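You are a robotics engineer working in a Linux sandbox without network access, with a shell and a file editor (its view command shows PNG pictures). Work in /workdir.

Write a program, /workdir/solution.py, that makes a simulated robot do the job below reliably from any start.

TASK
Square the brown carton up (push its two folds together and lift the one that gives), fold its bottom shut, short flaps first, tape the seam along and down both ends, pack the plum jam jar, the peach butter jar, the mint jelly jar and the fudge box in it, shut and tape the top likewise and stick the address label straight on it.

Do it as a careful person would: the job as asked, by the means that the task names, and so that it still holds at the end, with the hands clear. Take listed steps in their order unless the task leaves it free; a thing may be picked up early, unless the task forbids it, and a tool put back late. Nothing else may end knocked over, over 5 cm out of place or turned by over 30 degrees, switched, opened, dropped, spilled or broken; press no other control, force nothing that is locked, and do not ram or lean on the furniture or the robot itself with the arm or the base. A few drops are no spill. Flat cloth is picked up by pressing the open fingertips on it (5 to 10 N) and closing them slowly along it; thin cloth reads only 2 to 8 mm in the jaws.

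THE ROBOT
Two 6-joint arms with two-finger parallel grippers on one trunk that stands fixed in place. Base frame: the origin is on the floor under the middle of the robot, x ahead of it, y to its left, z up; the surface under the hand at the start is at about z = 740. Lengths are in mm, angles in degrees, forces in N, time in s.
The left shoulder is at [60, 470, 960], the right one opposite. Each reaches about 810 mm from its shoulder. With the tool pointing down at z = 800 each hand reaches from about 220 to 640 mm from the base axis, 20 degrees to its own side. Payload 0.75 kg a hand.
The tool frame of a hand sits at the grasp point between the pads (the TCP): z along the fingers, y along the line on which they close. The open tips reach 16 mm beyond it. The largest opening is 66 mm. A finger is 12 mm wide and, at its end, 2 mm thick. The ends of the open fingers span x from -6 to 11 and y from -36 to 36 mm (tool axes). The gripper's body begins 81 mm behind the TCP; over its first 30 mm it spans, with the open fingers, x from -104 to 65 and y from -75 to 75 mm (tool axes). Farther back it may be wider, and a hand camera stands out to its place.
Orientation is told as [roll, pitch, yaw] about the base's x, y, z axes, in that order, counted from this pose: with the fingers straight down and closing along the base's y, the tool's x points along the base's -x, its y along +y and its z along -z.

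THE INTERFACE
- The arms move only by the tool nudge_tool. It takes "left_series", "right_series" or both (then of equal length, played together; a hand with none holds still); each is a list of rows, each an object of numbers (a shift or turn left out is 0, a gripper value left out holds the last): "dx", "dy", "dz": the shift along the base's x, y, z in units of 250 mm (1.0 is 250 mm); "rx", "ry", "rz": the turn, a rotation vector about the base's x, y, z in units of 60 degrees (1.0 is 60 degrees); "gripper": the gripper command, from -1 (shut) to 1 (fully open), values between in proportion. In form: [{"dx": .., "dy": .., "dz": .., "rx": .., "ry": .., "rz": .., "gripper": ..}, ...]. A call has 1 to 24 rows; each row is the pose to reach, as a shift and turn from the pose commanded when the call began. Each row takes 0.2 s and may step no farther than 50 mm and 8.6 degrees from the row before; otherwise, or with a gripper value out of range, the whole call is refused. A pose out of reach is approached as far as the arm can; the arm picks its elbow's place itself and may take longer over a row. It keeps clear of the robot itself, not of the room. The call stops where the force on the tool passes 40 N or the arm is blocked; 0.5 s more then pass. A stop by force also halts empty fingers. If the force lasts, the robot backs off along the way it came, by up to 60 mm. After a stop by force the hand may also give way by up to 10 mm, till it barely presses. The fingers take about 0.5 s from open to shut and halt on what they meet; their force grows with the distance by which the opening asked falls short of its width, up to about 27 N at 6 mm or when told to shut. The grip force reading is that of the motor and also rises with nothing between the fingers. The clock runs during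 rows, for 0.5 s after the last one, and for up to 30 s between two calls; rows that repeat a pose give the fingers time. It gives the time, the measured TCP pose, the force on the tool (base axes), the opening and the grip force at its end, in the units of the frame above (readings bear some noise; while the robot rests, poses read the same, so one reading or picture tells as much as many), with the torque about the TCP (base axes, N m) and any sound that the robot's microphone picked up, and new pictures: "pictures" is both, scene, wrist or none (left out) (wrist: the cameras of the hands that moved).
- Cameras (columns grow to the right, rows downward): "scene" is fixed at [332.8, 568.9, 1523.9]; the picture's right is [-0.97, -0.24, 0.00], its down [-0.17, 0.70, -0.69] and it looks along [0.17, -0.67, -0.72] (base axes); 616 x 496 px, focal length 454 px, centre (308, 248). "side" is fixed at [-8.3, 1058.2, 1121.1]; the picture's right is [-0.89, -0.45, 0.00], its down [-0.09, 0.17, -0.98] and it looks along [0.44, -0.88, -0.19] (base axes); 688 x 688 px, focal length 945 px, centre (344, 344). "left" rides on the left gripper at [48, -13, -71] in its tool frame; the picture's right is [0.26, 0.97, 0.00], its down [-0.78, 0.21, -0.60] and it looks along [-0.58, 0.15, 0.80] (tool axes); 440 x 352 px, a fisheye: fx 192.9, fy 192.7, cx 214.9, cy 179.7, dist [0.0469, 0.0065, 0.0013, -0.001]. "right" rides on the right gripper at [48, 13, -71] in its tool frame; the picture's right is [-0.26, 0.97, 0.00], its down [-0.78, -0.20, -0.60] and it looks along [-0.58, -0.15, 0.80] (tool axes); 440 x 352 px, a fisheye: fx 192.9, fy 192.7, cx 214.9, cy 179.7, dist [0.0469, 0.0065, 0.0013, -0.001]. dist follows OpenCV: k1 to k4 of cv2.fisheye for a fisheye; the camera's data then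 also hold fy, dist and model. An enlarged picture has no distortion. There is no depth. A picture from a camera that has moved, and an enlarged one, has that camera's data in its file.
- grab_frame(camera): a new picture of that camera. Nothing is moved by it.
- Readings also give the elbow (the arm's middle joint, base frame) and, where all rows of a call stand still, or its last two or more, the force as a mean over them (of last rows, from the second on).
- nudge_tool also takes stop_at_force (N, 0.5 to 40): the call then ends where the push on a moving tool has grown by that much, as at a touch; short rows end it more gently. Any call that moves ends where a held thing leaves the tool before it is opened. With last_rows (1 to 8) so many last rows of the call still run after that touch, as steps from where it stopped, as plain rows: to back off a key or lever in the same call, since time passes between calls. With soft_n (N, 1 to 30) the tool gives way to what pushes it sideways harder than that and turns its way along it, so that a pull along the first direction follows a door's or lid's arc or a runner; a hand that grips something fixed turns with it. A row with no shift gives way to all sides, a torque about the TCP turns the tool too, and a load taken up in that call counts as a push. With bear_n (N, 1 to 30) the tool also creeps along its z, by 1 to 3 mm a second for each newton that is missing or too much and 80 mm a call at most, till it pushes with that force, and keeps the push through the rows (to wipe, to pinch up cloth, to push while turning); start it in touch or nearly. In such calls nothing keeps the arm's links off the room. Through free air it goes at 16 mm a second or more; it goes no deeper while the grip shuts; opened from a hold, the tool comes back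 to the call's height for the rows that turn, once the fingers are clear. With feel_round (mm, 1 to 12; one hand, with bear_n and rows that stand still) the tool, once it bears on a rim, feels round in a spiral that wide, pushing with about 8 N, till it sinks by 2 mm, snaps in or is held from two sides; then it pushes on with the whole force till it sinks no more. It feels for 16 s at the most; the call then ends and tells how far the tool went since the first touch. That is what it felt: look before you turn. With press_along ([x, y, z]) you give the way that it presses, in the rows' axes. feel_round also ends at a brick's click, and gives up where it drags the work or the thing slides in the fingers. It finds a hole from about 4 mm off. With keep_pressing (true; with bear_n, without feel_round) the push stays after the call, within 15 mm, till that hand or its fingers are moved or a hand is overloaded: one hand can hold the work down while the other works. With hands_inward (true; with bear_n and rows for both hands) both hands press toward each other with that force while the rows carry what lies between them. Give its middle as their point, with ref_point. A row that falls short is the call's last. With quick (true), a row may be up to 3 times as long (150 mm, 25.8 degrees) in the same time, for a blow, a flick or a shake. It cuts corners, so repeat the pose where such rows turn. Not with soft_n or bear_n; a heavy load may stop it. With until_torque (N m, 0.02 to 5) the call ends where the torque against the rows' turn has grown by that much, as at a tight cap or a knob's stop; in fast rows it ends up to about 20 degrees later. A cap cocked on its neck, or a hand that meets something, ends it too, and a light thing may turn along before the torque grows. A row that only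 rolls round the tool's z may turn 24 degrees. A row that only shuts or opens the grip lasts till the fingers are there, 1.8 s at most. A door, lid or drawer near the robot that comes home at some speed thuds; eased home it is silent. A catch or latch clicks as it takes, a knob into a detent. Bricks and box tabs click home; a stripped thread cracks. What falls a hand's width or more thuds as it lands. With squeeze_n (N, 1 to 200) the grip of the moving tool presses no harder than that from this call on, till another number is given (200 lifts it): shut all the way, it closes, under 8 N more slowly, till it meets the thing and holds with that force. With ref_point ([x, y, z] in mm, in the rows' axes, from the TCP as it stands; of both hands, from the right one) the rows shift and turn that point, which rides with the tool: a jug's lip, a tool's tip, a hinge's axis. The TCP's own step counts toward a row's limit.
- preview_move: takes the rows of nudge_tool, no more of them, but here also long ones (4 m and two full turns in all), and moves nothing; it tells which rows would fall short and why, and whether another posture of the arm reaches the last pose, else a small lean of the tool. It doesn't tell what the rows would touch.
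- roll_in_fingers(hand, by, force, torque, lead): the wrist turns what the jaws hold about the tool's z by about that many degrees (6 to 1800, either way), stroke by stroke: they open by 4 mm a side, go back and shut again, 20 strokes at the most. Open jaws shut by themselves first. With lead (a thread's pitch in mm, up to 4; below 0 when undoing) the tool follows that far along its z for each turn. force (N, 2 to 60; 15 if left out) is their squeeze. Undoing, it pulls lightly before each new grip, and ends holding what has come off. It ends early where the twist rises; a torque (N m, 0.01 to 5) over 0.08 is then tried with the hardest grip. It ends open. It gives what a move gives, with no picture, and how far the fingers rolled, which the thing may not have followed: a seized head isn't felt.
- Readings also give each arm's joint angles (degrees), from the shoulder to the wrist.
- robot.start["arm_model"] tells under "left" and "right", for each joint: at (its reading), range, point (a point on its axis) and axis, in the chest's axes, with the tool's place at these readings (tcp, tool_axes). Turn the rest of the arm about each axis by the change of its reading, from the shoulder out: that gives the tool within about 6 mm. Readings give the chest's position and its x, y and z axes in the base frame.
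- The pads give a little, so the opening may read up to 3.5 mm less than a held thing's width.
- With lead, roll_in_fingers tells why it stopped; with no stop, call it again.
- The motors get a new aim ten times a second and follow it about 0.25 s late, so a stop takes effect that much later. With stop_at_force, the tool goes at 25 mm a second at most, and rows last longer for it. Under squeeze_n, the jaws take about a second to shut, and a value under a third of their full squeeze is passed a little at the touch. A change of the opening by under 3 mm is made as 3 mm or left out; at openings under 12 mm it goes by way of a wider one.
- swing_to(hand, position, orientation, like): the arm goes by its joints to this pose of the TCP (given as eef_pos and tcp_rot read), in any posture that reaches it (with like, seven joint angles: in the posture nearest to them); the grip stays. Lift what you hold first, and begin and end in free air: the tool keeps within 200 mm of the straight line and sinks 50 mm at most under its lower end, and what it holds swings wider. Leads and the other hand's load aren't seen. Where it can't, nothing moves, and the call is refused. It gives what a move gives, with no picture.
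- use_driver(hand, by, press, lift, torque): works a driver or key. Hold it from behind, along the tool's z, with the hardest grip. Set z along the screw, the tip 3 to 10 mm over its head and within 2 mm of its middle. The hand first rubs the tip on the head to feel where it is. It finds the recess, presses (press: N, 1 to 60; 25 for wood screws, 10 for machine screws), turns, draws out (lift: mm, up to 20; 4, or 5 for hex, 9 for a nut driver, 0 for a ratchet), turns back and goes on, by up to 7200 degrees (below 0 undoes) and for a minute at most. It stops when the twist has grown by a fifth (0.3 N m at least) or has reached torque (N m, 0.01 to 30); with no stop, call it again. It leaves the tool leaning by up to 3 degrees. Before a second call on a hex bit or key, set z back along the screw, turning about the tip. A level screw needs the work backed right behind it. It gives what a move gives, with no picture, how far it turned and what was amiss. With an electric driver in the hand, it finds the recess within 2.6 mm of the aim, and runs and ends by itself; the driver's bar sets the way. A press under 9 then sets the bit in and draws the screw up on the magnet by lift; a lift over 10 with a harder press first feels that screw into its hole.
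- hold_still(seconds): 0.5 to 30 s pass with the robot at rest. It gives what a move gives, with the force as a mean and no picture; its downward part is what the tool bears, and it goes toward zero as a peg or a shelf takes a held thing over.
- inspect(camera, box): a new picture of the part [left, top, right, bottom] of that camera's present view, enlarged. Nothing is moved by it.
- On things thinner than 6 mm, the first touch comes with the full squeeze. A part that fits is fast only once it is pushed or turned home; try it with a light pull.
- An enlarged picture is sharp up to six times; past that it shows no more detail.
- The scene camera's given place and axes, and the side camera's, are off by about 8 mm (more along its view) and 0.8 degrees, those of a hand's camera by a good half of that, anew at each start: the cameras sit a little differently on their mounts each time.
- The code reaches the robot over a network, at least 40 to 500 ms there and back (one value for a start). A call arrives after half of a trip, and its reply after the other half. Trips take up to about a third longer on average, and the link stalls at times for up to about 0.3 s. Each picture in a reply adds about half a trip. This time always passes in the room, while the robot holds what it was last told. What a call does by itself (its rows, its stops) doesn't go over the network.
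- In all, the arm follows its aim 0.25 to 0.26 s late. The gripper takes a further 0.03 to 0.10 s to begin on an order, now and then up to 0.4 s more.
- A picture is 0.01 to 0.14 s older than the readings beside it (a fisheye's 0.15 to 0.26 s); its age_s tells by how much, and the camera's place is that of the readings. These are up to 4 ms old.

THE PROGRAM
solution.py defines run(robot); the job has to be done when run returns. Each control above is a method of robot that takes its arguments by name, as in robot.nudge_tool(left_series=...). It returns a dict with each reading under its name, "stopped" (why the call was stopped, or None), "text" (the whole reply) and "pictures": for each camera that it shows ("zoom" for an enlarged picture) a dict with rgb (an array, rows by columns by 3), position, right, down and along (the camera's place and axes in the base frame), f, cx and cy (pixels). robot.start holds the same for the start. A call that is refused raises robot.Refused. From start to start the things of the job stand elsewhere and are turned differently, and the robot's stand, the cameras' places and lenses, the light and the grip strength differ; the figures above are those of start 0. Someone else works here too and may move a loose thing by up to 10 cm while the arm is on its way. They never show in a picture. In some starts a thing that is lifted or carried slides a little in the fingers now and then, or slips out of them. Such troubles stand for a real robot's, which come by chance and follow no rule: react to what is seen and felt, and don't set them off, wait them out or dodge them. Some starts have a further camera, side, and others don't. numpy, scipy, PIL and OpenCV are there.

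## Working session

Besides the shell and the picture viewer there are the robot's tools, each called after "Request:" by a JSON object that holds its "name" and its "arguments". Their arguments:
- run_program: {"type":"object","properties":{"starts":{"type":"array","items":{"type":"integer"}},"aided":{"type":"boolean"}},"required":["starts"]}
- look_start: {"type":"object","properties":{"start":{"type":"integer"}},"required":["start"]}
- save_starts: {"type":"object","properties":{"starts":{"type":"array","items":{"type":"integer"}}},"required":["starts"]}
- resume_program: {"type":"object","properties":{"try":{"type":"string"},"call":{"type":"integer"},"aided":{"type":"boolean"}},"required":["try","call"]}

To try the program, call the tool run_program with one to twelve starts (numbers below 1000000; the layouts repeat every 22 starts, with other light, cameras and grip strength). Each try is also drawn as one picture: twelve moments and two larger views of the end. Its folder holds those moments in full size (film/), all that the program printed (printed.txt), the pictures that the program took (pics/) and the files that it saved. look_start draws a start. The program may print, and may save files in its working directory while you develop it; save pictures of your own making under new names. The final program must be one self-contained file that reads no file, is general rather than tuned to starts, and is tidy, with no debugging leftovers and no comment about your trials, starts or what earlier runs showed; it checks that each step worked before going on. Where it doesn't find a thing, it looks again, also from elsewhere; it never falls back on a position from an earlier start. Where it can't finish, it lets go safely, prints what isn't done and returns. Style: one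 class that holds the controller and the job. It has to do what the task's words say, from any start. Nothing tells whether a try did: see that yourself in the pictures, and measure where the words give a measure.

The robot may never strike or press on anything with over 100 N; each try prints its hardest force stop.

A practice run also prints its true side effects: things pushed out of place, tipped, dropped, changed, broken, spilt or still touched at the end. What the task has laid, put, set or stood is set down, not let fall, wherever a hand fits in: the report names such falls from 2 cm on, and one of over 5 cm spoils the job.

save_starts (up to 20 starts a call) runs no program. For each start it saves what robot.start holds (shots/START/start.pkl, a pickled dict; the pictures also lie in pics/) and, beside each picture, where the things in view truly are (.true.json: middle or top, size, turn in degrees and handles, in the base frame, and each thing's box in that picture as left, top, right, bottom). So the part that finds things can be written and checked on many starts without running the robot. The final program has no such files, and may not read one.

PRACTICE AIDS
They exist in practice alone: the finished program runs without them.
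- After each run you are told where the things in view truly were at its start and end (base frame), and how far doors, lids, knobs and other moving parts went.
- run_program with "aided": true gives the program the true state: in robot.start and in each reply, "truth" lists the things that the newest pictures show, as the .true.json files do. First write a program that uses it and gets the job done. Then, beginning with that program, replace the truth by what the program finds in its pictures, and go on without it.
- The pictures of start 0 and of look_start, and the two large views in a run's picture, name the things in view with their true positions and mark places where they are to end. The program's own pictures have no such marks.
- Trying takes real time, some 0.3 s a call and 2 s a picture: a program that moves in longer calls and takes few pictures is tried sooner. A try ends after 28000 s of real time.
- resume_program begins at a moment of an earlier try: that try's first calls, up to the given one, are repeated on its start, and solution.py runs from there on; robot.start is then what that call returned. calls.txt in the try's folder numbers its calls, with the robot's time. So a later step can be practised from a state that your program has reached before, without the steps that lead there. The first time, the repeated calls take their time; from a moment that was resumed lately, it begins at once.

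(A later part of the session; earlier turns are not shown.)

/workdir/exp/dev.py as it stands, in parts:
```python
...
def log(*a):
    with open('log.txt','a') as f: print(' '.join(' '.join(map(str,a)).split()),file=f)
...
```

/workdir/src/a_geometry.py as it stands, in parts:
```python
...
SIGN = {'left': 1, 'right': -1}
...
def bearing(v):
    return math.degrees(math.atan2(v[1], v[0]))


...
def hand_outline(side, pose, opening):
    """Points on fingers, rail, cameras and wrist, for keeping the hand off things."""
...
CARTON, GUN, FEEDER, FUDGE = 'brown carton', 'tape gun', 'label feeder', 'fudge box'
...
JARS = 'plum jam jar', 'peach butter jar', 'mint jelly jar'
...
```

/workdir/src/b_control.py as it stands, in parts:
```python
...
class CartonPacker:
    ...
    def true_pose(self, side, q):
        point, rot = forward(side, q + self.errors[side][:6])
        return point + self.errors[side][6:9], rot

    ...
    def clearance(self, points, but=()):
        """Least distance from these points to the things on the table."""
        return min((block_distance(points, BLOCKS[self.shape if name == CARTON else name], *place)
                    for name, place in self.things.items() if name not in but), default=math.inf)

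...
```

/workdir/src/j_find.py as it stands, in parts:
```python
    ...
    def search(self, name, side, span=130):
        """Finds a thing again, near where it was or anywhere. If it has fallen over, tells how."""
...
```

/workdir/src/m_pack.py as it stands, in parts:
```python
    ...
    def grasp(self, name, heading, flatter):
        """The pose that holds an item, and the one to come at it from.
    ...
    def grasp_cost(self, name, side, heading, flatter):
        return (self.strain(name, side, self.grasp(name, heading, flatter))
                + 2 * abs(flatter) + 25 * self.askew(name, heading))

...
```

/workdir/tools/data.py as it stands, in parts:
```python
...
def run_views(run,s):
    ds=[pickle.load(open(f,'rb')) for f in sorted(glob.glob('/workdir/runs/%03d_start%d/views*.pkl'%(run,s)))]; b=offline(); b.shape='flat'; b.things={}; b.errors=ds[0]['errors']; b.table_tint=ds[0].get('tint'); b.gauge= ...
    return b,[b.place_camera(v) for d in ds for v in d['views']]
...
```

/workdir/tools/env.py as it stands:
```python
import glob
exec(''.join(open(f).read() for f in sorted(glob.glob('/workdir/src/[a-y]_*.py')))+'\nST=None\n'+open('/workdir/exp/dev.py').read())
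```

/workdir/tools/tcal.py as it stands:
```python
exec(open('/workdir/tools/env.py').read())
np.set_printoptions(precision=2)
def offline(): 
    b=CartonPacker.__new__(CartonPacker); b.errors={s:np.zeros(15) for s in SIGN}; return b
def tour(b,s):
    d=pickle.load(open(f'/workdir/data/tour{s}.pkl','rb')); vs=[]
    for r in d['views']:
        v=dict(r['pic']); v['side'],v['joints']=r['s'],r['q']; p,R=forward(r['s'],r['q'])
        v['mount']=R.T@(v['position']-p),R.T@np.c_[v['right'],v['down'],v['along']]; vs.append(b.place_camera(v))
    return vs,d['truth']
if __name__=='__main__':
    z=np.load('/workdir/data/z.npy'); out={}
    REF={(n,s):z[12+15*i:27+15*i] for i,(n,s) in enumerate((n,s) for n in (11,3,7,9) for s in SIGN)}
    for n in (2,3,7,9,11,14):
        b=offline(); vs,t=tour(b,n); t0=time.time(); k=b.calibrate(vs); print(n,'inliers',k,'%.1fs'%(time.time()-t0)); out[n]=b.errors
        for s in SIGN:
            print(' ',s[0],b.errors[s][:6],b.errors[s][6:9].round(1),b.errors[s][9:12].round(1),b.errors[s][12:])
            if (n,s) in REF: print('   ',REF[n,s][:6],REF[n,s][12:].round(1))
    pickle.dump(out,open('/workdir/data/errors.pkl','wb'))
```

```bash
cd /workdir && cat src/n_shut.py; cat > /tmp/g.py <<'E'
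exec(open('/workdir/tools/env.py').read()); exec(open('/workdir/tools/data.py').read())
b,vs=run_views(128,238); v=[v for v in vs if v['step']=='plum' and v['by']=='still_there'][1]
b.things=dict(v['things']); b.shape='upright'; b.packed={}; n=JARS[0]; print(b.things[n],b.things[CARTON])
R=[]
for side,h,f in itertools.product(SIGN,range(-180,180,15),(0,8,16,28,-28)):
    c=b.grasp_cost(n,side,h,f)
    if c<math.inf:
        o=np.vstack([hand_outline(side,p,66) for p in b.grasp(n,h,f)]); R.append((round(c),side,h,f,round(b.clearance(o,[n])),round(b.clearance(o,[n,CARTON]))))
print(sorted(R))
E
python3 /tmp/g.py
```

```text
    # ------------------------------------------------------------------ folding

    def hold_short_flaps(self):
        """Folds both short flaps in; the right hand's open fingers end up one on each."""
        def near(angle, out=0):
            x, z = on_flap(HALF_LENGTH, angle, 45, out)
            return self.at(-x, 18, z - 4, hand(-15, 45), 0)

        def far(angle, out=0):
            x, z = on_flap(HALF_LENGTH, angle, min(52 + angle / 3, 66), out)
            return self.at(x - 33, -14, z - 4, hand(90, 55 + min(angle, 90) / 5, 180), 66)

        for side, (point, rot, opening) in (('left', near(0, 25)), ('right', far(0, 25))):
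            self.swing(side, within_reach(side, (point + Z * 70, rot)))
            self.go(side, (point, rot, opening))
        self.settle('left', 'right')
        self.move(left=[near(a) for a in (0, 15, 30, 45, 60, 75, 90, 98)],
                  right=[far(a) for a in (0, 10, 20, 30, 40, 50, 60, 70)], speed=50)
        self.trace('near')
        self.go('right', far(85), far(100), speed=40)
        self.trace('far')
        self.go('left', near(80), near(70, 30), self.at(-170, 60, 120, hand(-15, 45)), speed=80)
        self.trace('both')

    def left_flap(self, angle, out=0):
        y, z = on_flap(HALF_WIDTH, angle, 56, out)
        return self.at(-20, y, z + 3, HOLDING, 0)

    def right_flap(self, angle, out=0):
        y, z = on_flap(HALF_WIDTH, angle, 54, out)
        return self.at(-62, -y, z + 3, hand(108, 50, 180), 0)

    def fold_long_flaps(self, *sides):
        """Pushes the long flaps on these sides down, till the hands rest on the top."""
        flaps = {side: self.left_flap if side == 'left' else self.right_flap for side in sides}
        for side, flap in flaps.items():
            point, rot, _ = flap(0, 25)
            self.swing(side, within_reach(side, (point + Z * 70, rot)))
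            self.go(side, flap(0, 25))
        self.settle(*sides)
        self.move(**{side: [flap(a) for a in (0, 15, 30, 45, 60, 75, 90, 112 if side == 'left' else 105)]
                     for side, flap in flaps.items()}, speed=50)
        self.trace('folded', *sides)
        expect(all(4 < self.give(side) < 32 for side in sides), 'a long flap would not fold')

    def hold_seam(self):
        """The left hand goes from its flap across the seam and holds both; the right lets go."""
        self.go('left', self.left_flap(75), self.at(-20, 0, 22, HOLDING), self.at(-20, -17, 12, HOLDING),
                self.at(-20, -17, -26, HOLDING), speed=50)
        self.go('right', self.right_flap(80, 20), self.at(-62, -120, 100, hand(108, 50, 180), 50))
        self.trace('hold')
        self.find_carton(self.shape, sides=['right'])
        expect(14 < self.give('left') < 39 and self.bends[1] > 45, 'the long flaps were not held down')

    def shut_top(self):
        """Ends with the left hand across the seam, holding both long flaps."""
        if self.bends[0] < 25:
            self.hold_short_flaps()
            self.fold_long_flaps('left')
            self.shift('right', Z * 100)
        else:
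            self.fold_long_flaps('left')
        self.fold_long_flaps('right')
        self.hold_seam()

    def pinch(self, angle, back=0, *opening):
        """The left hand on the near end of the left long flap, which is bent by this angle."""
        x, y, z = Y * HALF_WIDTH + rx(angle) @ vec(-70 - back, 0, 48)
        return self.at(x, y, z, rx(angle) @ hand(0, 8), *opening)

    def turn_carton(self, heading):
        """Takes the carton by its left long flap to the work place. Gives the flap's angle."""
        (start, yaw), bend = self.things[CARTON], self.bends[0] * (self.bends[0] > 12)
        place, path = self.work_place() + Z * start[2], []
        for t in np.linspace(1, 0, 7):
            self.things[CARTON] = start + (place - start) * t, yaw + (heading - yaw) * t
            path.insert(0, self.pinch(bend))
        point, rot = self.pinch(bend, 70)
        self.swing('left', (point + Z * 40, rot), *path)
        self.go('left', self.pinch(bend, 50, 44 - bend / 4))
        self.settle('left')
        self.go('left', self.pinch(bend), speed=60)
        self.grip('left', 0)
        self.trace('pinched')
        expect(.8 < self.opening('left') < 8, 'the long flap was not gripped')
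        self.go('left', *path, speed=60, turn=20)
        self.things[CARTON] = place, heading
        self.trace('turned')
        return bend

    def leave_flap(self, angle):
        self.go('left', self.pinch(angle, 0, 30), self.pinch(angle), self.pinch(angle, 60), speed=50)
        self.shift('left', vec(0, 40, 60), 0)

    def shut_bottom(self):
        """Turns the carton by one long flap, folds the other, then that one, and holds both."""
        centre, yaw = self.things[CARTON]
        placed = max(math.dist(centre[:2], self.work_place()[:2]) / 3, abs(yaw - SEAM)) < 11 + 2 * self.tries
        if self.bends[0] > 62 or placed and min(self.bends[:2]) > 25:
            self.fold_long_flaps(*SIGN)
            return self.hold_seam()
        if self.tries and max(self.bends[:2]) < 25:
            if yaw > -75:
                self.leave_flap(self.turn_carton(-90))
                self.find_carton('inverted')
            self.crease()
            self.find_carton('inverted')
        bend = self.turn_carton(SEAM)
        self.find_carton('inverted', sides=['right'])
        self.fold_long_flaps('right')
        self.go('left', *[self.pinch(a) for a in (0, 20, 40, 60, 72) if a >= bend], self.pinch(45), speed=50)
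        self.trace('rolled')
        self.leave_flap(45)
        self.swing('left', self.at(-20, 90, 110, HOLDING))
        self.go('left', self.left_flap(40, 15), self.left_flap(45), self.left_flap(60), speed=50)
        return self.hold_seam()

    def on_wall(self, k, place, angle, second, lift=0, y=69):
        """Open fingertips on a long wall of the carton, tipped by `angle` from bottom up.

        They hold only while they stand nearly square to the wall, so they ride with it.
        """
        centre, yaw = place
        c, s = cos_sin(angle)
        axes = rz(yaw) @ ry(-angle)
        middle = vec(*centre[:2], TABLE + 86 * abs(c) + 103 * s + lift)
        return tips_at(middle + axes @ vec(52, k * y, 0 if second else 63),
                       axes @ ry(180 * second) @ hand(-k * 90, 11), 66)

    def flip_place(self):
        """Where the hands have room to set the carton down the right way up."""
        def cost(place):
            hands = [hand_outline(side, self.on_wall(k, place, 180, 1, 0, 80), 66)
                     for side, k in SIGN.items()]
            return (3 * max(0, 12 - self.clearance(np.vstack(hands), [CARTON]))
                    + np.linalg.norm(place[0] - self.work_place()))

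        return min(((self.work_place() + (x, y, 0), SEAM + 3) for x in (0, -10, -20)
                    for y in range(-25, 26, 5)), key=cost)

    def tip_over(self, before, after):
        """Squeezes the carton between both hands and gives it a quarter turn."""
        start, place, second = self.find_carton(before, after), self.flip_place(), before == 'lying'
        if self.shape == after:
            return True

        def wall(k, t, lift=0, y=69):
            between = [a + (b - a) * t for a, b in zip(start, place)]
            return self.on_wall(k, between, 90 * (second + t), second, lift, y)

        for side, k in SIGN.items():
            self.swing(side, wall(k, 0, 60, 110), wall(k, 0), wall(k, .5), wall(k, 1))
        self.both(lambda k: [wall(k, 0, 0, 92)])
        self.settle(*SIGN)
        self.both(lambda k: [wall(k, 0, 3)], speed=30)
        self.trace('squeezed')
        expect(140 < self.span() < 175, 'the carton was not held between the hands')
        grip = np.mean([self.pose(side)[0][2] - wall(k, 0)[0][2] for side, k in SIGN.items()])
        self.both(lambda k: [wall(k, t, 22) for t in np.linspace(0, 1, 7)], speed=70, turn=25)
        self.trace('turned', round(grip, 1))
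        self.move(**{side: [self.shifted(side, Z * (wall(k, 1, grip - 2)[0][2] - self.pose(side)[0][2]))]
                     for side, k in SIGN.items()}, speed=30)
        self.trace('set down')
        self.both(lambda k: [wall(k, 1, 0, 88), wall(k, 1, 60, 100), wall(k, 1, 110, 150)], speed=80)
        self.shape, self.things[CARTON] = after, place
        return False
(array([ 615., -101.,  806.]), 0) (array([409.2 , -45.06, 840.  ]), np.float64(-23.72895246959788))
[(36, 'right', 60, 0, 21, 48), (53, 'right', 60, 8, 21, 46), (54, 'right', 75, 8, 36, 36), (62, 'right', 45, 0, -2, 66), (71, 'right', 60, 16, 21, 45), (72, 'right', 75, 16, 32, 32), (96, 'right', 45, 8, -6, 63), (98, 'right', 75, 28, 30, 30), (99, 'right', 60, 28, 21, 37), (124, 'right', 30, 0, -18, 82), (146, 'right', 45, 16, -10, 61), (155, 'right', 15, 0, -25, 85), (170, 'right', 45, 28, -8, 48), (172, 'right', 30, 8, -25, 73), (186, 'right', 0, 0, -32, 91), (209, 'right', 15, 8, -34, 87), (221, 'right', 0, 8, -37, 95), (240, 'right', 30, 16, -31, 69), (249, 'right', -15, 16, -39, 108), (250, 'right', 0, 16, -40, 100), (262, 'right', 15, 16, -42, 85), (317, 'right', -15, 28, -50, 107), (329, 'right', 15, 28, -52, 89), (362, 'right', 0, 28, -61, 104)]
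```

```bash
cd /workdir && cat > /tmp/g.py <<'E'
exec(open('/workdir/tools/env.py').read()); exec(open('/workdir/tools/data.py').read())
b,vs=run_views(128,238); seen=set()
for v in [v for v in vs if v['step']=='plum' and v['by']=='still_there']:
  b.things=dict(v['things']); b.shape='upright'; b.packed={}; n=JARS[0]; key=tuple(np.round(np.r_[b.things[n][0][:2],b.things[CARTON][0][:2]]/4))
  p,R=b.true_pose(v['side'],v['joints']); print(round(v['time']),v['side'],p.round(),round(bearing(R[:,2])),round(math.degrees(math.asin(-R[2,2]))),b.things[n][0],b.things[CARTON][0])
  if key in seen: continue
  seen.add(key); R=[]
  for side,h,f in itertools.product(SIGN,range(-180,180,15),(0,8,16,28,-28)):
    c=b.grasp_cost(n,side,h,f)
    if c<math.inf:
        o=np.vstack([hand_outline(side,p,66) for p in b.grasp(n,h,f)]); R.append((round(c),side[0],h,f,round(b.clearance(o,[n]))))
  print('   ',sorted(R)[:7])
E
python3 /tmp/g.py | head -14
```

```text
618 right [ 592. -142.  925.] 60 62 [614. -99. 806.] [409.2  -45.06 840.  ]
    [(36, 'r', 60, 0, 20), (53, 'r', 60, 8, 19), (54, 'r', 75, 8, 36), (69, 'r', 45, 0, -4), (71, 'r', 60, 16, 19), (72, 'r', 75, 16, 34), (98, 'r', 75, 28, 32)]
621 right [ 592. -142.  839.] 60 62 [ 615. -101.  806.] [409.2  -45.06 840.  ]
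634 right [569. -91. 920.] 76 55 [583. -44. 806.] [409.2  -45.06 840.  ]
    [(124, 'r', 75, 8, -12), (135, 'r', 75, 16, -11), (153, 'r', 75, 28, -9), (179, 'r', 60, 0, -31), (202, 'r', 60, 8, -32), (218, 'r', 60, 16, -32), (240, 'l', -60, 28, -27)]
638 right [577. -97. 858.] 73 52 [582. -45. 806.] [409.2  -45.06 840.  ]
669 right [570. -91. 924.] 75 54 [582. -45. 806.] [413.76 -38.1  840.  ]
    [(132, 'r', 75, 8, -15), (143, 'r', 75, 16, -13), (160, 'r', 75, 28, -10), (185, 'r', 60, 0, -32), (201, 'r', 60, 8, -32), (220, 'r', 60, 16, -32), (248, 'r', 60, 28, -32)]
673 right [575. -89. 858.] 74 52 [582. -44. 806.] [413.76 -38.1  840.  ]
705 right [570. -91. 927.] 75 54 [582. -44. 806.] [412.09 -25.2  840.  ]
    [(107, 'r', 75, 8, -8), (116, 'r', 75, 16, -6), (131, 'r', 75, 28, -3), (153, 'r', 60, 0, -24), (170, 'r', 60, 8, -24), (188, 'r', 60, 16, -24), (216, 'r', 60, 28, -24)]
708 right [574. -92. 840.] 75 54 [583. -45. 806.] [412.09 -25.2  840.  ]
746 right [ 557. -535.  922.] -30 63 [ 600. -560.  740.] [412.86 -25.81 840.  ]
    [(31, 'r', -30, 0, 24), (31, 'r', 15, 0, 27), (33, 'r', -60, 0, 24), (33, 'r', -45, 0, 24), (33, 'r', 30, 0, 25), (33, 'r', 45, 0, 36), (34, 'r', -90, 0, 24)]
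```

```bash
cd /workdir && python3 - <<'E'
import re,glob
for f in sorted(glob.glob('runs/*/log.txt')):
    r=int(f[5:8])
    if r<86: continue
    L=open(f).read().split('\n'); step='x'; worst=0; off=0
    for a,b in zip(L,L[1:]):
        if a.startswith('== '): step=a.split()[1]
        if a.startswith('! carton upright') and step in('plum','peach','mint','fudge','x') and 'true [' in b:
            v=[float(x) for x in re.search(r'true \[(.*?)\]',b).group(1).split()][1:]; v=[x for x in v if x==x]
            if v: worst=max(worst,max(v))
            x=[float(t) for t in re.search(r'\[(.*?)\]',a).group(1).split()]; off=max(off,abs(x[0]-408),2*abs(x[2]+24))
    if worst>6 or off>15: print(f[5:17],worst,round(off),end=' | ')
E
echo; sed -n '/def gap/,/def plan_squaring/p' src/k_open.py; grep -n "def at" -A6 src/*.py; ./lg 128 233 bottom 120 | grep -v "^err\|^! seen" | grep "MISHAP\|grip\|110 -\|taped\|84 4 88\|76 -\|55 -" | head -60 | cut -c1-75 | paste - - | column -t -s$'\t'
```

```text
109_start216 2.0 18 | 113_start216 0 20 | 114_start215 1.0 33 | 122_start217 0 45 | 123_start216 0 19 | 128_start238 26.0 159 | 
    def gap(self):
        """The y of the gun's left side and of the feeder's right side."""
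        (gun, _), (feeder, yaw) = self.things[GUN], self.things[FEEDER]
        return gun[1] + 65, feeder[1] - np.abs(cos_sin(yaw)).sum() * 60

    def work_place(self):
        """Where the carton stands for taping and packing."""
        low, high = self.gap()
        return vec(400, max(min(-5, high - 190), low + 130, -35), 0)

    @staticmethod
    def on_fold(k, inward, z, lean=None):
        """Place and attitude of open fingers at the flat carton's left (1) or right (-1) fold."""
        lean = 14.5 - 1.5 * k if lean is None else lean
        return 0, k * (HALF_FLAT - inward), z + 10.5 * cos_sin(lean)[1], hand(-k * 90, 90 - lean)

    def next_stop(self, yaw):
        """Where the flat carton is slid to: far turns are made where there is most room."""
        place, heading = self.flat_place
        if abs(yaw - heading) > 58:
            return vec(430, sum(self.gap()) / 2, TABLE), yaw + np.sign(heading - yaw) * 58
        return place, heading

    def fold_room(self, centre, yaw):
        """How clear of gun and feeder the flat carton is, with a hand beside each fold."""
        shape = np.vstack([rectangle(122, 174), rectangle(70, 110)] + [
            hand_outline(side, tips_at(vec(x, y, z), rot), 66)
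            for side, k in SIGN.items() for x, y, z, rot in [self.on_fold(k, -12, 0)]])
        return self.clearance(shape @ rz(yaw).T + centre, (CARTON,) + ITEMS)

    def plan_squaring(self):
src/k_open.py:4:    def at(self, x, y, z, rot, *opening):
src/k_open.py-5-        """Fingertips at a place in the carton's frame."""
src/k_open.py-6-        centre, yaw = self.things[CARTON]
src/k_open.py-7-        return tips_at(centre + rz(yaw) @ vec(x, y, z), rz(yaw) @ rot, *opening)
src/k_open.py-8-
src/k_open.py-9-    def gap(self):
src/k_open.py-10-        """The y of the gun's left side and of the feeder's right side."""bash: column: command not found
```

```bash
cd /workdir && ls && wc -l src/*.py && cat src/m_pack.py
```

```text
data
exp
final
lg
lib.py
mk
old
pics
pv
rs
runs
shots
solution.py
src
st
start0
tools
view
   305 src/a_geometry.py
   272 src/b_control.py
    87 src/c_calibrate.py
   114 src/d_see.py
   184 src/e_fit.py
   159 src/j_find.py
   249 src/k_open.py
   223 src/m_pack.py
   167 src/n_shut.py
   172 src/o_tape.py
    72 src/p_label.py
   201 src/q_rescue.py
    60 src/x_job.py
  2265 total

    # ------------------------------------------------------------------ packing

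    def grasp(self, name, heading, flatter):
        """The pose that holds an item, and the one to come at it from.

        A jar is come at level, so that the fingers centre it, the box from above.
        """
        box, rot = name == FUDGE, hand(heading, PACK_PITCH - flatter)
        point = (vec(*self.things[name][0][:2], TABLE + (31 if box else 51))
                 + rz(heading) @ X * 6 * box - rot[:, 2] * 8)
        return (point, rot), (point - 45 * unit(rot[:, 2] * (1, 1, box or flatter < 0)), rot)

    def strain(self, name, side, poses, opening=66, spare=5):
        """How awkward a pose at a thing and the one to come from are, and how tight the room is."""
        joints = [self.postures(side, pose)[0] for pose in poses]
        if reach(side, *poses[0]) > 600 - 2 * spare or min(map(joint_room, joints)) < spare:
            return math.inf
        outline = np.vstack([hand_outline(side, pose, opening) for pose in poses])
        wrist = poses[0][0] - poses[0][1][:, 2] * HAND
        room = min(self.clearance(outline, [name, CARTON]), self.clearance(outline, [name]) + 10,
                   np.maximum(outline[:, 0] - PLATFORM[0], outline[:, 2] - PLATFORM[1]).min(),
                   outline[:, 2].min() - TABLE + 10, wrist[2] - TABLE - 105)
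        return (4 * max(0, 15 - room) + 2 * max(0, 22 - min(q[4] for q in joints))
                + (max(abs(q[3]) for q in joints) + abs(joints[0][5]) + reach(side, poses[0][0], DOWN)) / 20)

    def grasp_cost(self, name, side, heading, flatter):
        return (self.strain(name, side, self.grasp(name, heading, flatter))
                + 2 * abs(flatter) + 25 * self.askew(name, heading))

    def askew(self, name, heading):
        return name == FUDGE and abs(wrap(self.things[name][1] - heading, 180)) > 7

    def has_slot(self, side, name):
        """Whether an arm has room for an item, besides the jars it has packed or has on its side."""
        return name == FUDGE or 2 > sum(
            self.packed[jar] == side if jar in self.packed else self.things[jar][0][1] * SIGN[side] > 100
            for jar in JARS if jar != name)

    def choose_grasp(self, name):
        """The arm, and the heading and flatness of its hand, that suit an item best."""
        sides = [side for side in SIGN if self.has_slot(side, name)]
        ways = itertools.product(sides, wrap(self.things[name][1] + np.arange(0, 360, 15)),
                                 (0, 8, 16, 28, -28))
        way = min(ways, key=lambda way: self.grasp_cost(name, *way))
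        if self.grasp_cost(name, *way) == math.inf:
            raise Unfinished(f'the {name} is out of reach')
        return way

    def holds(self, side, name):
        return abs(self.opening(side) - WIDTHS[name] + 1) < (4 if name in JARS else 6)

    def come_to(self, name, side, near, flipped=False):
        """Brings the open hand to a pose near a thing, looking on the way whether that stays put."""
        point, rot = near()
        self.swing(side, within_reach(side, (vec(*point[:2], 925), rot)), flipped=flipped)
        self.grip(side, 66)
        if not self.still_there(name, side):
            return False
        point, rot = near()
        self.go(side, within_reach(side, (vec(*point[:2], max(point[2], 838)), rot)))
        if not self.still_there(name, side):
            return False
        self.go(side, within_reach(side, near()))
        self.settle(side)
        return True

    def turn_box(self, side, heading):
        """Turns the fudge box where it lies, till it points along a heading."""
        def pose(turned, up=0):
            centre, yaw = self.things[FUDGE]
            turn = wrap(heading - yaw, 180)
            rot = within_reach(side, (centre, hand(wrap(yaw + turn / 2, 180) + turn * (turned - .5))))[1]
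            return tips_at(vec(*centre[:2], TABLE + 19 + up), rot)

        if self.come_to(FUDGE, side, lambda: pose(0, 45)):
            self.go(side, pose(0), speed=40)
            self.grip(side, 0, squeeze_n=8)
            self.go(side, pose(.3), pose(.6), pose(1))
            self.trace('turned', heading)
            self.let_go(side, 66)
            self.things[FUDGE] = self.things[FUDGE][0], heading

    def pick(self, name):
        """Takes an item up. Gives the arm, and the heading and flatness of its hand."""
        for _ in range(6):
            side, heading, flatter = self.choose_grasp(name)
            if self.askew(name, heading):
                self.turn_box(side, heading)
            elif (self.come_to(name, side, lambda: self.grasp(name, heading, flatter)[1])
                  and not self.askew(name, heading)):
                break
            self.rise(side)
        else:
            raise Mishap(f'the {name} could not be got at')
        grasp = self.grasp(name, heading, flatter)[0]
        self.go(side, grasp, speed=60)
        self.grip(side, 0, squeeze_n=10 if name == FUDGE else 200)
        self.trace('picked', name, heading, flatter)
        expect(self.holds(side, name), f'the {name} was not gripped')
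        self.payload[side], self.held, self.way_back = .1 if name == FUDGE else .2, (name, side), [grasp]
        foot = vec(*self.things[name][0][:2], TABLE)
        aside = max([0 * X] + [rz(a) @ X * 10 for a in range(0, 360, 45)],
                    key=lambda shift: min(40, self.clearance((foot + shift)[None], [name])))
        self.carry(self.shifted(side, aside + Z * 15), speed=40)
        return side, heading, flatter

    def carry(self, *waypoints, speed=150):
        """Moves the held item on, noting the way back and checking that it is still held."""
        name, side = self.held
        for waypoint in waypoints:
            self.go(side, within_reach(side, waypoint), speed=speed)
            self.way_back.insert(0, self.goal(side))
            expect(self.holds(side, name), f'the {name} slipped')

    def carry_over(self, end, turn):
        """Lifts the held item and takes it level to a pose, turning by this angle on the way."""
        point, rot = self.goal(self.held[1])
        lifted = vec(*point[:2], end[0][2])
        self.carry((lifted, rot), ((lifted + end[0]) / 2, rz(turn / 2) @ rot), end)

    def set_down(self, point, opening):
        name, side = self.held
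        self.lower(side, point[2])
        self.trace('down')
        expect(self.holds(side, name) and math.dist(self.pose(side)[0], point) < 16,
               f'the {name} did not get to its place')
        self.let_go(side, opening)
        self.held = None

    def in_lane(self, name, centre):
        """Whether an item here would be in the way of the work on the carton."""
        if centre[0] < 605 and abs(centre[1] - self.work_place()[1]) < 270:
            return True
        return self.shape == 'flat' and block_distance(self.swept, BLOCKS[name], centre, 0) < 25

    def free_spot(self, name, side):
        """A bare place aside, handy for this arm and near the item."""
        centre = self.things[name][0]
        spots = [vec(x, y * SIGN[side], TABLE) for x in range(420, 641, 20) for y in range(200, 561, 20)]
        return min(spots, key=lambda spot: (
            1000 * (self.in_lane(name, spot) or not self.is_bare(spot))
            + 10 * max(0, 90 - self.clearance(spot[None], [name]))
            + abs(np.linalg.norm((spot - SHOULDER[side])[:2]) - 550)
            + np.linalg.norm(spot - centre) / 5))

    def set_aside(self, name, side, heading, flatter):
        """Carries the held item to a free spot and turns it for a good grasp."""
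        old, spot = self.things[name], self.free_spot(name, side)

        def cost(new):
            self.things[name] = spot, new
            return (self.grasp_cost(name, side, new, flatter) + self.grasp_cost(name, side, new, 0)
                    + abs(new - heading) / 15)

        new = min(range(-90, 91, 15), key=cost)
        point, rot = self.grasp(name, new, flatter)[0]
        self.things[name] = old
        self.trace('! aside', name, spot)
        self.carry_over((point + Z * 95, rot), new - heading)
        self.carry((point + Z * 15, rot))
        self.set_down(point - Z, 66)
        self.things[name] = spot, new
        self.rise(side)

    def clear_lane(self):
        self.widen_gap()
        self.plan_squaring()
        for name in ITEMS:
            if self.in_lane(name, self.things[name][0]):
                self.set_aside(name, *self.pick(name))
        return True

    def in_carton(self, side, x, y, height, turn=0, pitch=PACK_PITCH):
        """The pose that holds an item over this place in the carton; y counts away from the arm."""
        (centre, yaw), k = self.things[CARTON], SIGN[side]
        rot = hand(yaw - k * (90 - turn), pitch)
        point = centre + rz(yaw) @ vec(x, -k * y, 0) - rot[:, 2] * 8
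        return within_reach(side, (vec(*point[:2], height), rot))

    def put_in(self, name, side, heading):
        """Takes the held item in at the far side, where the hand fits."""
        level = self.way_back[-1][0][2] + BOTTOM
        over, at_flaps, low = (self.in_carton(side, 0, ENTRY[name], level + up) for up in (200, 178, 48))
        self.carry_over(over, self.things[CARTON][1] - SIGN[side] * 90 - heading)
        self.carry(at_flaps, speed=60)
        self.settle(side, within=3)
        self.carry(low, speed=70)
        self.trace('in')
        self.put_in_slot(name, side, level)

    def put_in_slot(self, name, side, level, pitch=PACK_PITCH):
        """Sets a jar down in a corner, the box between them, and takes the hand out."""
        def pose(x, y, above, turn=0):
            return self.in_carton(side, x, y, level + above, turn, pitch)

        jars, entry = list(self.packed.values()).count(side), ENTRY[name]
        x, y, turn = (6 * (jars == 1), 27, 0) if name == FUDGE else (120 * jars - 60, 36, 90 * jars - 45)
        self.carry(pose(x, y, 8, turn), speed=40)
        point, rot = pose(x, y, -2, turn)
        self.set_down(point, WIDTHS[name] + 8)
        self.packed[name], self.things[name] = side, (point + rot[:, 2] * 8, bearing(rot[:, 2]))
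        self.go(side, pose(x * .8, entry, 35, turn * .8), self.in_carton(side, 0, entry, level + 55), speed=50)
        self.go(side, self.in_carton(side, 0, entry, level + 150))
        self.shift(side, vec(-40, SIGN[side] * 170, 20), 66)

    def pack(self, name):
        if name not in self.packed:
            self.find_carton('upright')
            side, heading, flatter = self.pick(name)
            if flatter:
                self.set_aside(name, side, heading, flatter)
            else:
                self.put_in(name, side, heading)
        return name in self.packed

    def put_item_back(self):
        """After a mishap: takes the item back the way it came."""
        side, (point, rot) = self.held[1], self.way_back.pop()
        self.go(side, *self.way_back, (point + Z * 8, rot), speed=70)
        self.lower(side, point[2] - 1)
        self.let_go(side, 66)
        self.held = None
```

```bash
cd /workdir && cat src/b_control.py src/x_job.py
```

```text
class Slipped(Mishap):
    """A held thing left the fingers."""


def expect(condition, trouble):
    if not condition:
        raise Mishap(trouble)


class CartonPacker:
    """Controls both arms and does the job with them."""

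    def __init__(self, robot):
        self.robot = robot
        self.reply, self.sounds = robot.start, []
        # Per arm: 6 joint offsets, 3 shoulder shifts, 3 camera shifts, 3 camera turns.
        self.errors = {side: np.zeros(15) for side in SIGN}
        self.payload = {side: 0. for side in SIGN}
        self.aim, self.play, self.trim = {}, {}, {}
        self.restart_from_readings(*SIGN)
        self.things, self.table = {}, None
        self.table_tint = {side: np.zeros(3) for side in SIGN}
        self.shape, self.skew, self.bends, self.seen_at = 'flat', 0, (), None
        self.floor, self.fold_height, self.views = {1: 0, -1: 0}, 5.3, []
        self.flat_place = self.swept = self.gun_grip = self.held = self.lost = self.taped = None
        self.tries, self.packed, self.way_back = 0, {}, []
        self.gun_home = self.gun_place = None  # where it is to end, and where it lies meanwhile

    # ------------------------------------------------------------------ arms

    def call(self, control, **arguments):
        self.reply = control(**arguments)
        for line in re.findall('heard: (.*)', self.reply['text']):
            self.sounds += line.split(', ')

    def joints(self, side):
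        return np.delete(vec(*self.reply[side + '_joint angles']), 2)

    def true_pose(self, side, q):
        point, rot = forward(side, q + self.errors[side][:6])
        return point + self.errors[side][6:9], rot

    def pose(self, side):
        return self.true_pose(side, self.joints(side))

    def goal(self, side):
        return self.true_pose(side, self.aim[side])

    def opening(self, side):
        return self.reply[side + '_opening']

    def force(self, side):
        return vec(*self.reply[side + '_contact_force'])

    def torque(self, side):
        return vec(*self.reply[side + '_wrist_torque'])

    def postures(self, side, pose):
        error = self.errors[side]
        return [q - error[:6] for q in inverse(side, pose[0] - error[6:9], pose[1])]

    def nearest(self, side, pose, q):
        return min(self.postures(side, pose), key=lambda other: np.abs(other - q).sum())

    def play_band(self, side, q):
        load = shoulder_load(q, self.payload[side]) * vec(0, 1, 0, 0, 0, 0)
        return PLAY_LOW + .08 * load, PLAY_HIGH + .2 * load

    def command(self, side, q, play):
        return forward(side, np.clip(q - play - self.trim[side], JOINT_LOW + .3, JOINT_HIGH - .3))

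    def plan_rows(self, paths, speed, turn):
        """Cuts straight paths into rows of (joints, play, command, opening) for each hand."""
        state = {s: (self.aim[s], self.play[s], self.command(s, self.aim[s], self.play[s]))
                 for s in paths}
        begin = {s: self.goal(s) for s in paths}
        rows = []
        for waypoints in zip(*paths.values()):
            ends = dict(zip(paths, waypoints))
            spans = [apart(ends[s], begin[s]) for s in paths]
            count = math.ceil(max(max(d / speed, a / turn) for d, a in spans) * 5 - .01) or 1
            for i in range(1, count + 1):
                after = {}
                for s in paths:
                    q = self.nearest(s, blend(begin[s], ends[s], i / count), state[s][0])
                    play = np.clip(state[s][1] - 15 * (q - state[s][0]), *self.play_band(s, q))
                    after[s] = q, play, self.command(s, q, play)
                spans = [apart(after[s][2], state[s][2]) for s in paths]
                parts = math.ceil(max(max(d / 48, a / 8.2) for d, a in spans)) or 1
                for j in range(1, parts + 1):
                    rows.append({s: (*after[s][:2], blend(state[s][2], after[s][2], j / parts),
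                                     ends[s][2:]) for s in paths})
                state = after
            begin = ends
        return rows

    def move(self, speed=150., turn=35., hold=0, options=None, **paths):
        """Moves one hand or both through waypoints, and raises Mishap if they can't get there."""
        rows = self.plan_rows(paths, speed, turn)
        rows += rows[-1:] * hold
        for first in range(0, len(rows), 24):
            chunk, series = rows[first:first + 24], {}
            for s in paths:
                origin, axes = self.command(s, self.aim[s], self.play[s])
                series[s + '_series'] = []
                for _, _, (point, rot), opening in (row[s] for row in chunk):
                    values = np.r_[(point - origin) / 250, to_rotvec(rot @ axes.T) / 60,
                                   np.clip(np.divide(opening, 33) - 1, -1, 1)]
                    names = 'dx', 'dy', 'dz', 'rx', 'ry', 'rz', 'gripper'
                    series[s + '_series'].append(dict(zip(names, values.tolist())))
            self.call(self.robot.nudge_tool, **series, **(options or {}))
            self.check_stop()
            if 'out of reach' in self.reply['text']:
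                self.restart_from_readings(*paths)
                return expect(all(apart(self.pose(s), paths[s][-1])[0] < 25 for s in paths),
                              'a pose was out of reach')
            for s in paths:
                self.aim[s], self.play[s] = chunk[-1][s][:2]

    def check_stop(self):
        reason = self.reply['stopped']
        if reason:
            self.restart_from_readings(*SIGN)
            raise (Slipped if 'left the tool' in reason else Mishap)(reason)

    def restart_from_readings(self, *sides):
        """At the start, and after a stop, the robot holds its hands where they stand."""
        for side in sides:
            self.aim[side], self.trim[side] = self.joints(side), np.zeros(6)
            self.play[side] = sum(self.play_band(side, self.aim[side])) / 2

    def go(self, side, *waypoints, **how):
        self.move(**{side: waypoints}, **how)

    def both(self, path, **how):
        """Moves both hands; `path` gives the waypoints for 1 (left) and -1 (right)."""
        self.move(**{side: path(k) for side, k in SIGN.items()}, **how)

    def shifted(self, side, shift, *opening):
        point, rot = self.goal(side)
        return (point + shift, rot) + opening

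    def shift(self, side, shift, *opening, **how):
        self.go(side, self.shifted(side, shift, *opening), **how)

    def grip(self, side, opening, **options):
        self.go(side, self.shifted(side, 0, opening), hold=2, options=options)

    def retrim(self, side, trim):
        self.aim[side] = self.aim[side] + trim - self.trim[side]
        self.trim[side] = trim

    def settle(self, *sides, within=1.5):
        """In free air: takes out what the soft joints have left of a move."""
        goals, trims = {s: self.goal(s) for s in sides}, dict(self.trim)
        misses = dict.fromkeys(sides, math.inf)
        for attempt in range(3):
            before, misses = misses, {s: apart(self.pose(s), goals[s])[0] for s in sides}
            blocked = [s for s in sides if misses[s] > max(5, .85 * before[s])]
            off = blocked or [s for s in sides if misses[s] > within and attempt < 2]
            if not off:
                break
            for s in off:
                self.retrim(s, trims[s] if blocked else self.trim[s] + self.joints(s) - self.aim[s])
            self.move(**{s: [goals[s]] for s in off})
            if blocked:
                self.trace('! blocked', off)
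                break

    def give(self, side):
        """How far a hand stands above its goal: the harder it presses, the farther."""
        return self.pose(side)[0][2] - self.goal(side)[0][2]

    def tips(self, side):
        point, rot = self.pose(side)
        return point + rot[:, 2] * FINGERTIP

    def span(self):
        return np.linalg.norm(self.tips('left') - self.tips('right'))

    def lower(self, side, height, **how):
        """Goes on down until the hand, as measured, is at this height."""
        self.shift(side, Z * (height - self.pose(side)[0][2]), speed=40, **how)

    def swing_joints(self, side, q):
        point, rot = forward(side, q)
        angles = Rotation.from_matrix(rot @ DOWN).as_euler('xyz', degrees=True)
        self.call(self.robot.swing_to, hand=side, position=point.tolist(),
                  orientation=angles.tolist(), like=np.insert(q, 2, 0).tolist())
        self.check_stop()
        self.aim[side] = self.joints(side)
        self.play[side] = np.clip(self.aim[side] - q, *self.play_band(side, q))
        self.trim[side] = self.aim[side] - q - self.play[side]

    def ease(self, side, q, poses):
        """How far the joints keep from their limits, and the wrist from straight, along a path."""
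        least = math.inf
        for a, b in zip(poses, poses[1:]):
            for t in np.linspace(0, 1, 7):
                q = min((q + wrap(other - q) for other in self.postures(side, blend(a, b, t))),
                        key=lambda other: np.abs(other - q).sum())
                least = min(least, joint_room(q), 3 * abs(q[4]))
        return least

    def clearance(self, points, but=()):
        """Least distance from these points to the things on the table."""
        return min((block_distance(points, BLOCKS[self.shape if name == CARTON else name], *place)
                    for name, place in self.things.items() if name not in but), default=math.inf)

    def hand_room(self, side, q):
        return self.clearance(hand_outline(side, self.true_pose(side, q), 66))

    def sweeps_clear(self, side, a, b):
        """Whether the hand keeps off the things on the table while its joints go from a to b."""
        rooms = [self.hand_room(side, a + (b - a) * t) for t in np.linspace(0, 1, 15)]
        return min(rooms) > min(35, rooms[0] - 2, rooms[-1] - 2)

    def swing(self, side, pose, *then, flipped=False):
        """Goes to a pose through free air, in the posture that suits the poses that follow."""
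        end, other = self.postures(side, pose)
        if flipped or then and (self.ease(side, end, (pose, *then))
                                < min(15, self.ease(side, other, (pose, *then)))):
            end = other
        start, away = self.goal(side), vec(0, SIGN[side] * 40, 50)
        for out, back in sorted(itertools.product(range(4), repeat=2), key=sum):
            leave = within_reach(side, (start[0] + away * out, start[1]))
            arrive = within_reach(side, (pose[0] + away * back, pose[1]))
            q = self.nearest(side, arrive, end) if back else end
            if joint_room(q) < -2 and back or not self.sweeps_clear(
                    side, self.nearest(side, leave, self.aim[side]), q):
                continue
            if apart(leave, self.goal(side))[0] > 1:
                self.go(side, leave)
            try:
                self.swing_joints(side, q)
            except self.robot.Refused:
                continue
            if back:
                self.go(side, pose[:2])
            return
        raise Mishap(f'the {side} arm found no free way')

    def turn_to(self, side, pose):
        """Takes what is held, well above the table, steadily to a pose joint by joint."""
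        start, end = self.aim[side], self.postures(side, pose)[0]
        self.go(side, *[self.true_pose(side, start + (end - start) * t) for t in np.linspace(0, 1, 16)[1:]])

    def park(self, side):
        self.swing(side, self.true_pose(side, TOUR[-1]))

    def rise(self, side, height=910):
        self.go(side, within_reach(side, self.shifted(side, Z * max(0, height - self.goal(side)[0][2]))))

    def let_go(self, side, opening):
        self.grip(side, opening, squeeze_n=200)
        self.payload[side] = 0

    def inside(self, point):
        """Whether a point lies in the upright carton, or over it."""
        return self.shape == 'upright' and block_distance(
            vec(*point[:2], TABLE)[None], BLOCKS['upright'], *self.things[CARTON]) < 0

    def back_off(self, side):
        """Opens a hand a little and takes it up and aside; out of the open carton, straight up."""
        with contextlib.suppress(Mishap):
            self.go(side, self.pose(side))
            self.let_go(side, self.opening(side) + 14)
        point, rot = self.goal(side)
        clear = Z * max(25, 950 - point[2]) if self.inside(self.tips(side)) else Z * 25 - rot[:, 2] * 30
        for shift in (clear, Y * SIGN[side] * 50 + Z * max(50, 1010 - point[2])):
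            with contextlib.suppress(Mishap):
                self.go(side, within_reach(side, (point + shift, rot)), speed=80)

    # ------------------------------------------------------------------ the job

    def recover(self):
        """After a mishap: puts back what is held, notes what is lost, and takes both hands clear."""
        name, side = self.held or (None, 'right')
        self.back_off(SIDE[-SIGN[side]])
        with contextlib.suppress(Mishap):
            if name in ITEMS and self.holds(side, name):
                self.put_item_back()
            elif name and self.holds(side, name):
                self.rise(side, self.things[CARTON][0][2] + 280)
                self.go(side, self.roller_at(0, 120, 45), speed=80)
                self.put_gun_back()
        if self.held:
            self.lost, self.held = name, None
            if self.holds(side, name):
                with contextlib.suppress(Mishap):
                    self.lower(side, TABLE + 25, options={'stop_at_force': 15})
            self.put(name, self.tips(side), 0)
        self.back_off(side)

    def achieve(self, step, *arguments):
        """Repeats a step, which looks before it acts, until it finds its work done."""
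        trouble = 'it did not work out'
        for self.tries in range(7):
            try:
                if self.lost:
                    self.retrieve()
                if step(*arguments):
                    return
            except (Mishap, self.robot.Refused) as mishap:
                trouble = str(mishap)
                self.trace('! MISHAP', mishap)
                self.recover()
        raise Unfinished(trouble)

    def steps(self):
        return [('find the things', self.survey),
                ('clear the middle of the table', self.clear_lane),
                ('square the carton up', self.square_up),
                ('stand it bottom up', self.stand_up),
                ('fold the short bottom flaps', self.fold_short_flaps),
                ('shut and tape the bottom', self.seal, 'inverted', self.shut_bottom),
                ('tip the carton on its end', self.tip_over, 'inverted', 'lying'),
                ('turn it upright', self.tip_over, 'lying', 'upright'),
                *[(f'pack the {name}', self.pack, name) for name in ITEMS],
                ('shut and tape the top', self.seal, 'upright', self.shut_top),
                ('stick the label on', self.stick_label)]

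    def do_job(self):
        steps = self.steps()
        try:
            while steps:
                self.achieve(*steps[0][1:])
                del steps[0]
            print('The carton is packed, taped and labelled.')
        except Unfinished as trouble:
            self.recover()
            print(f'Stopped, as {trouble}. Not done:', '; '.join(step[0] for step in steps))
```

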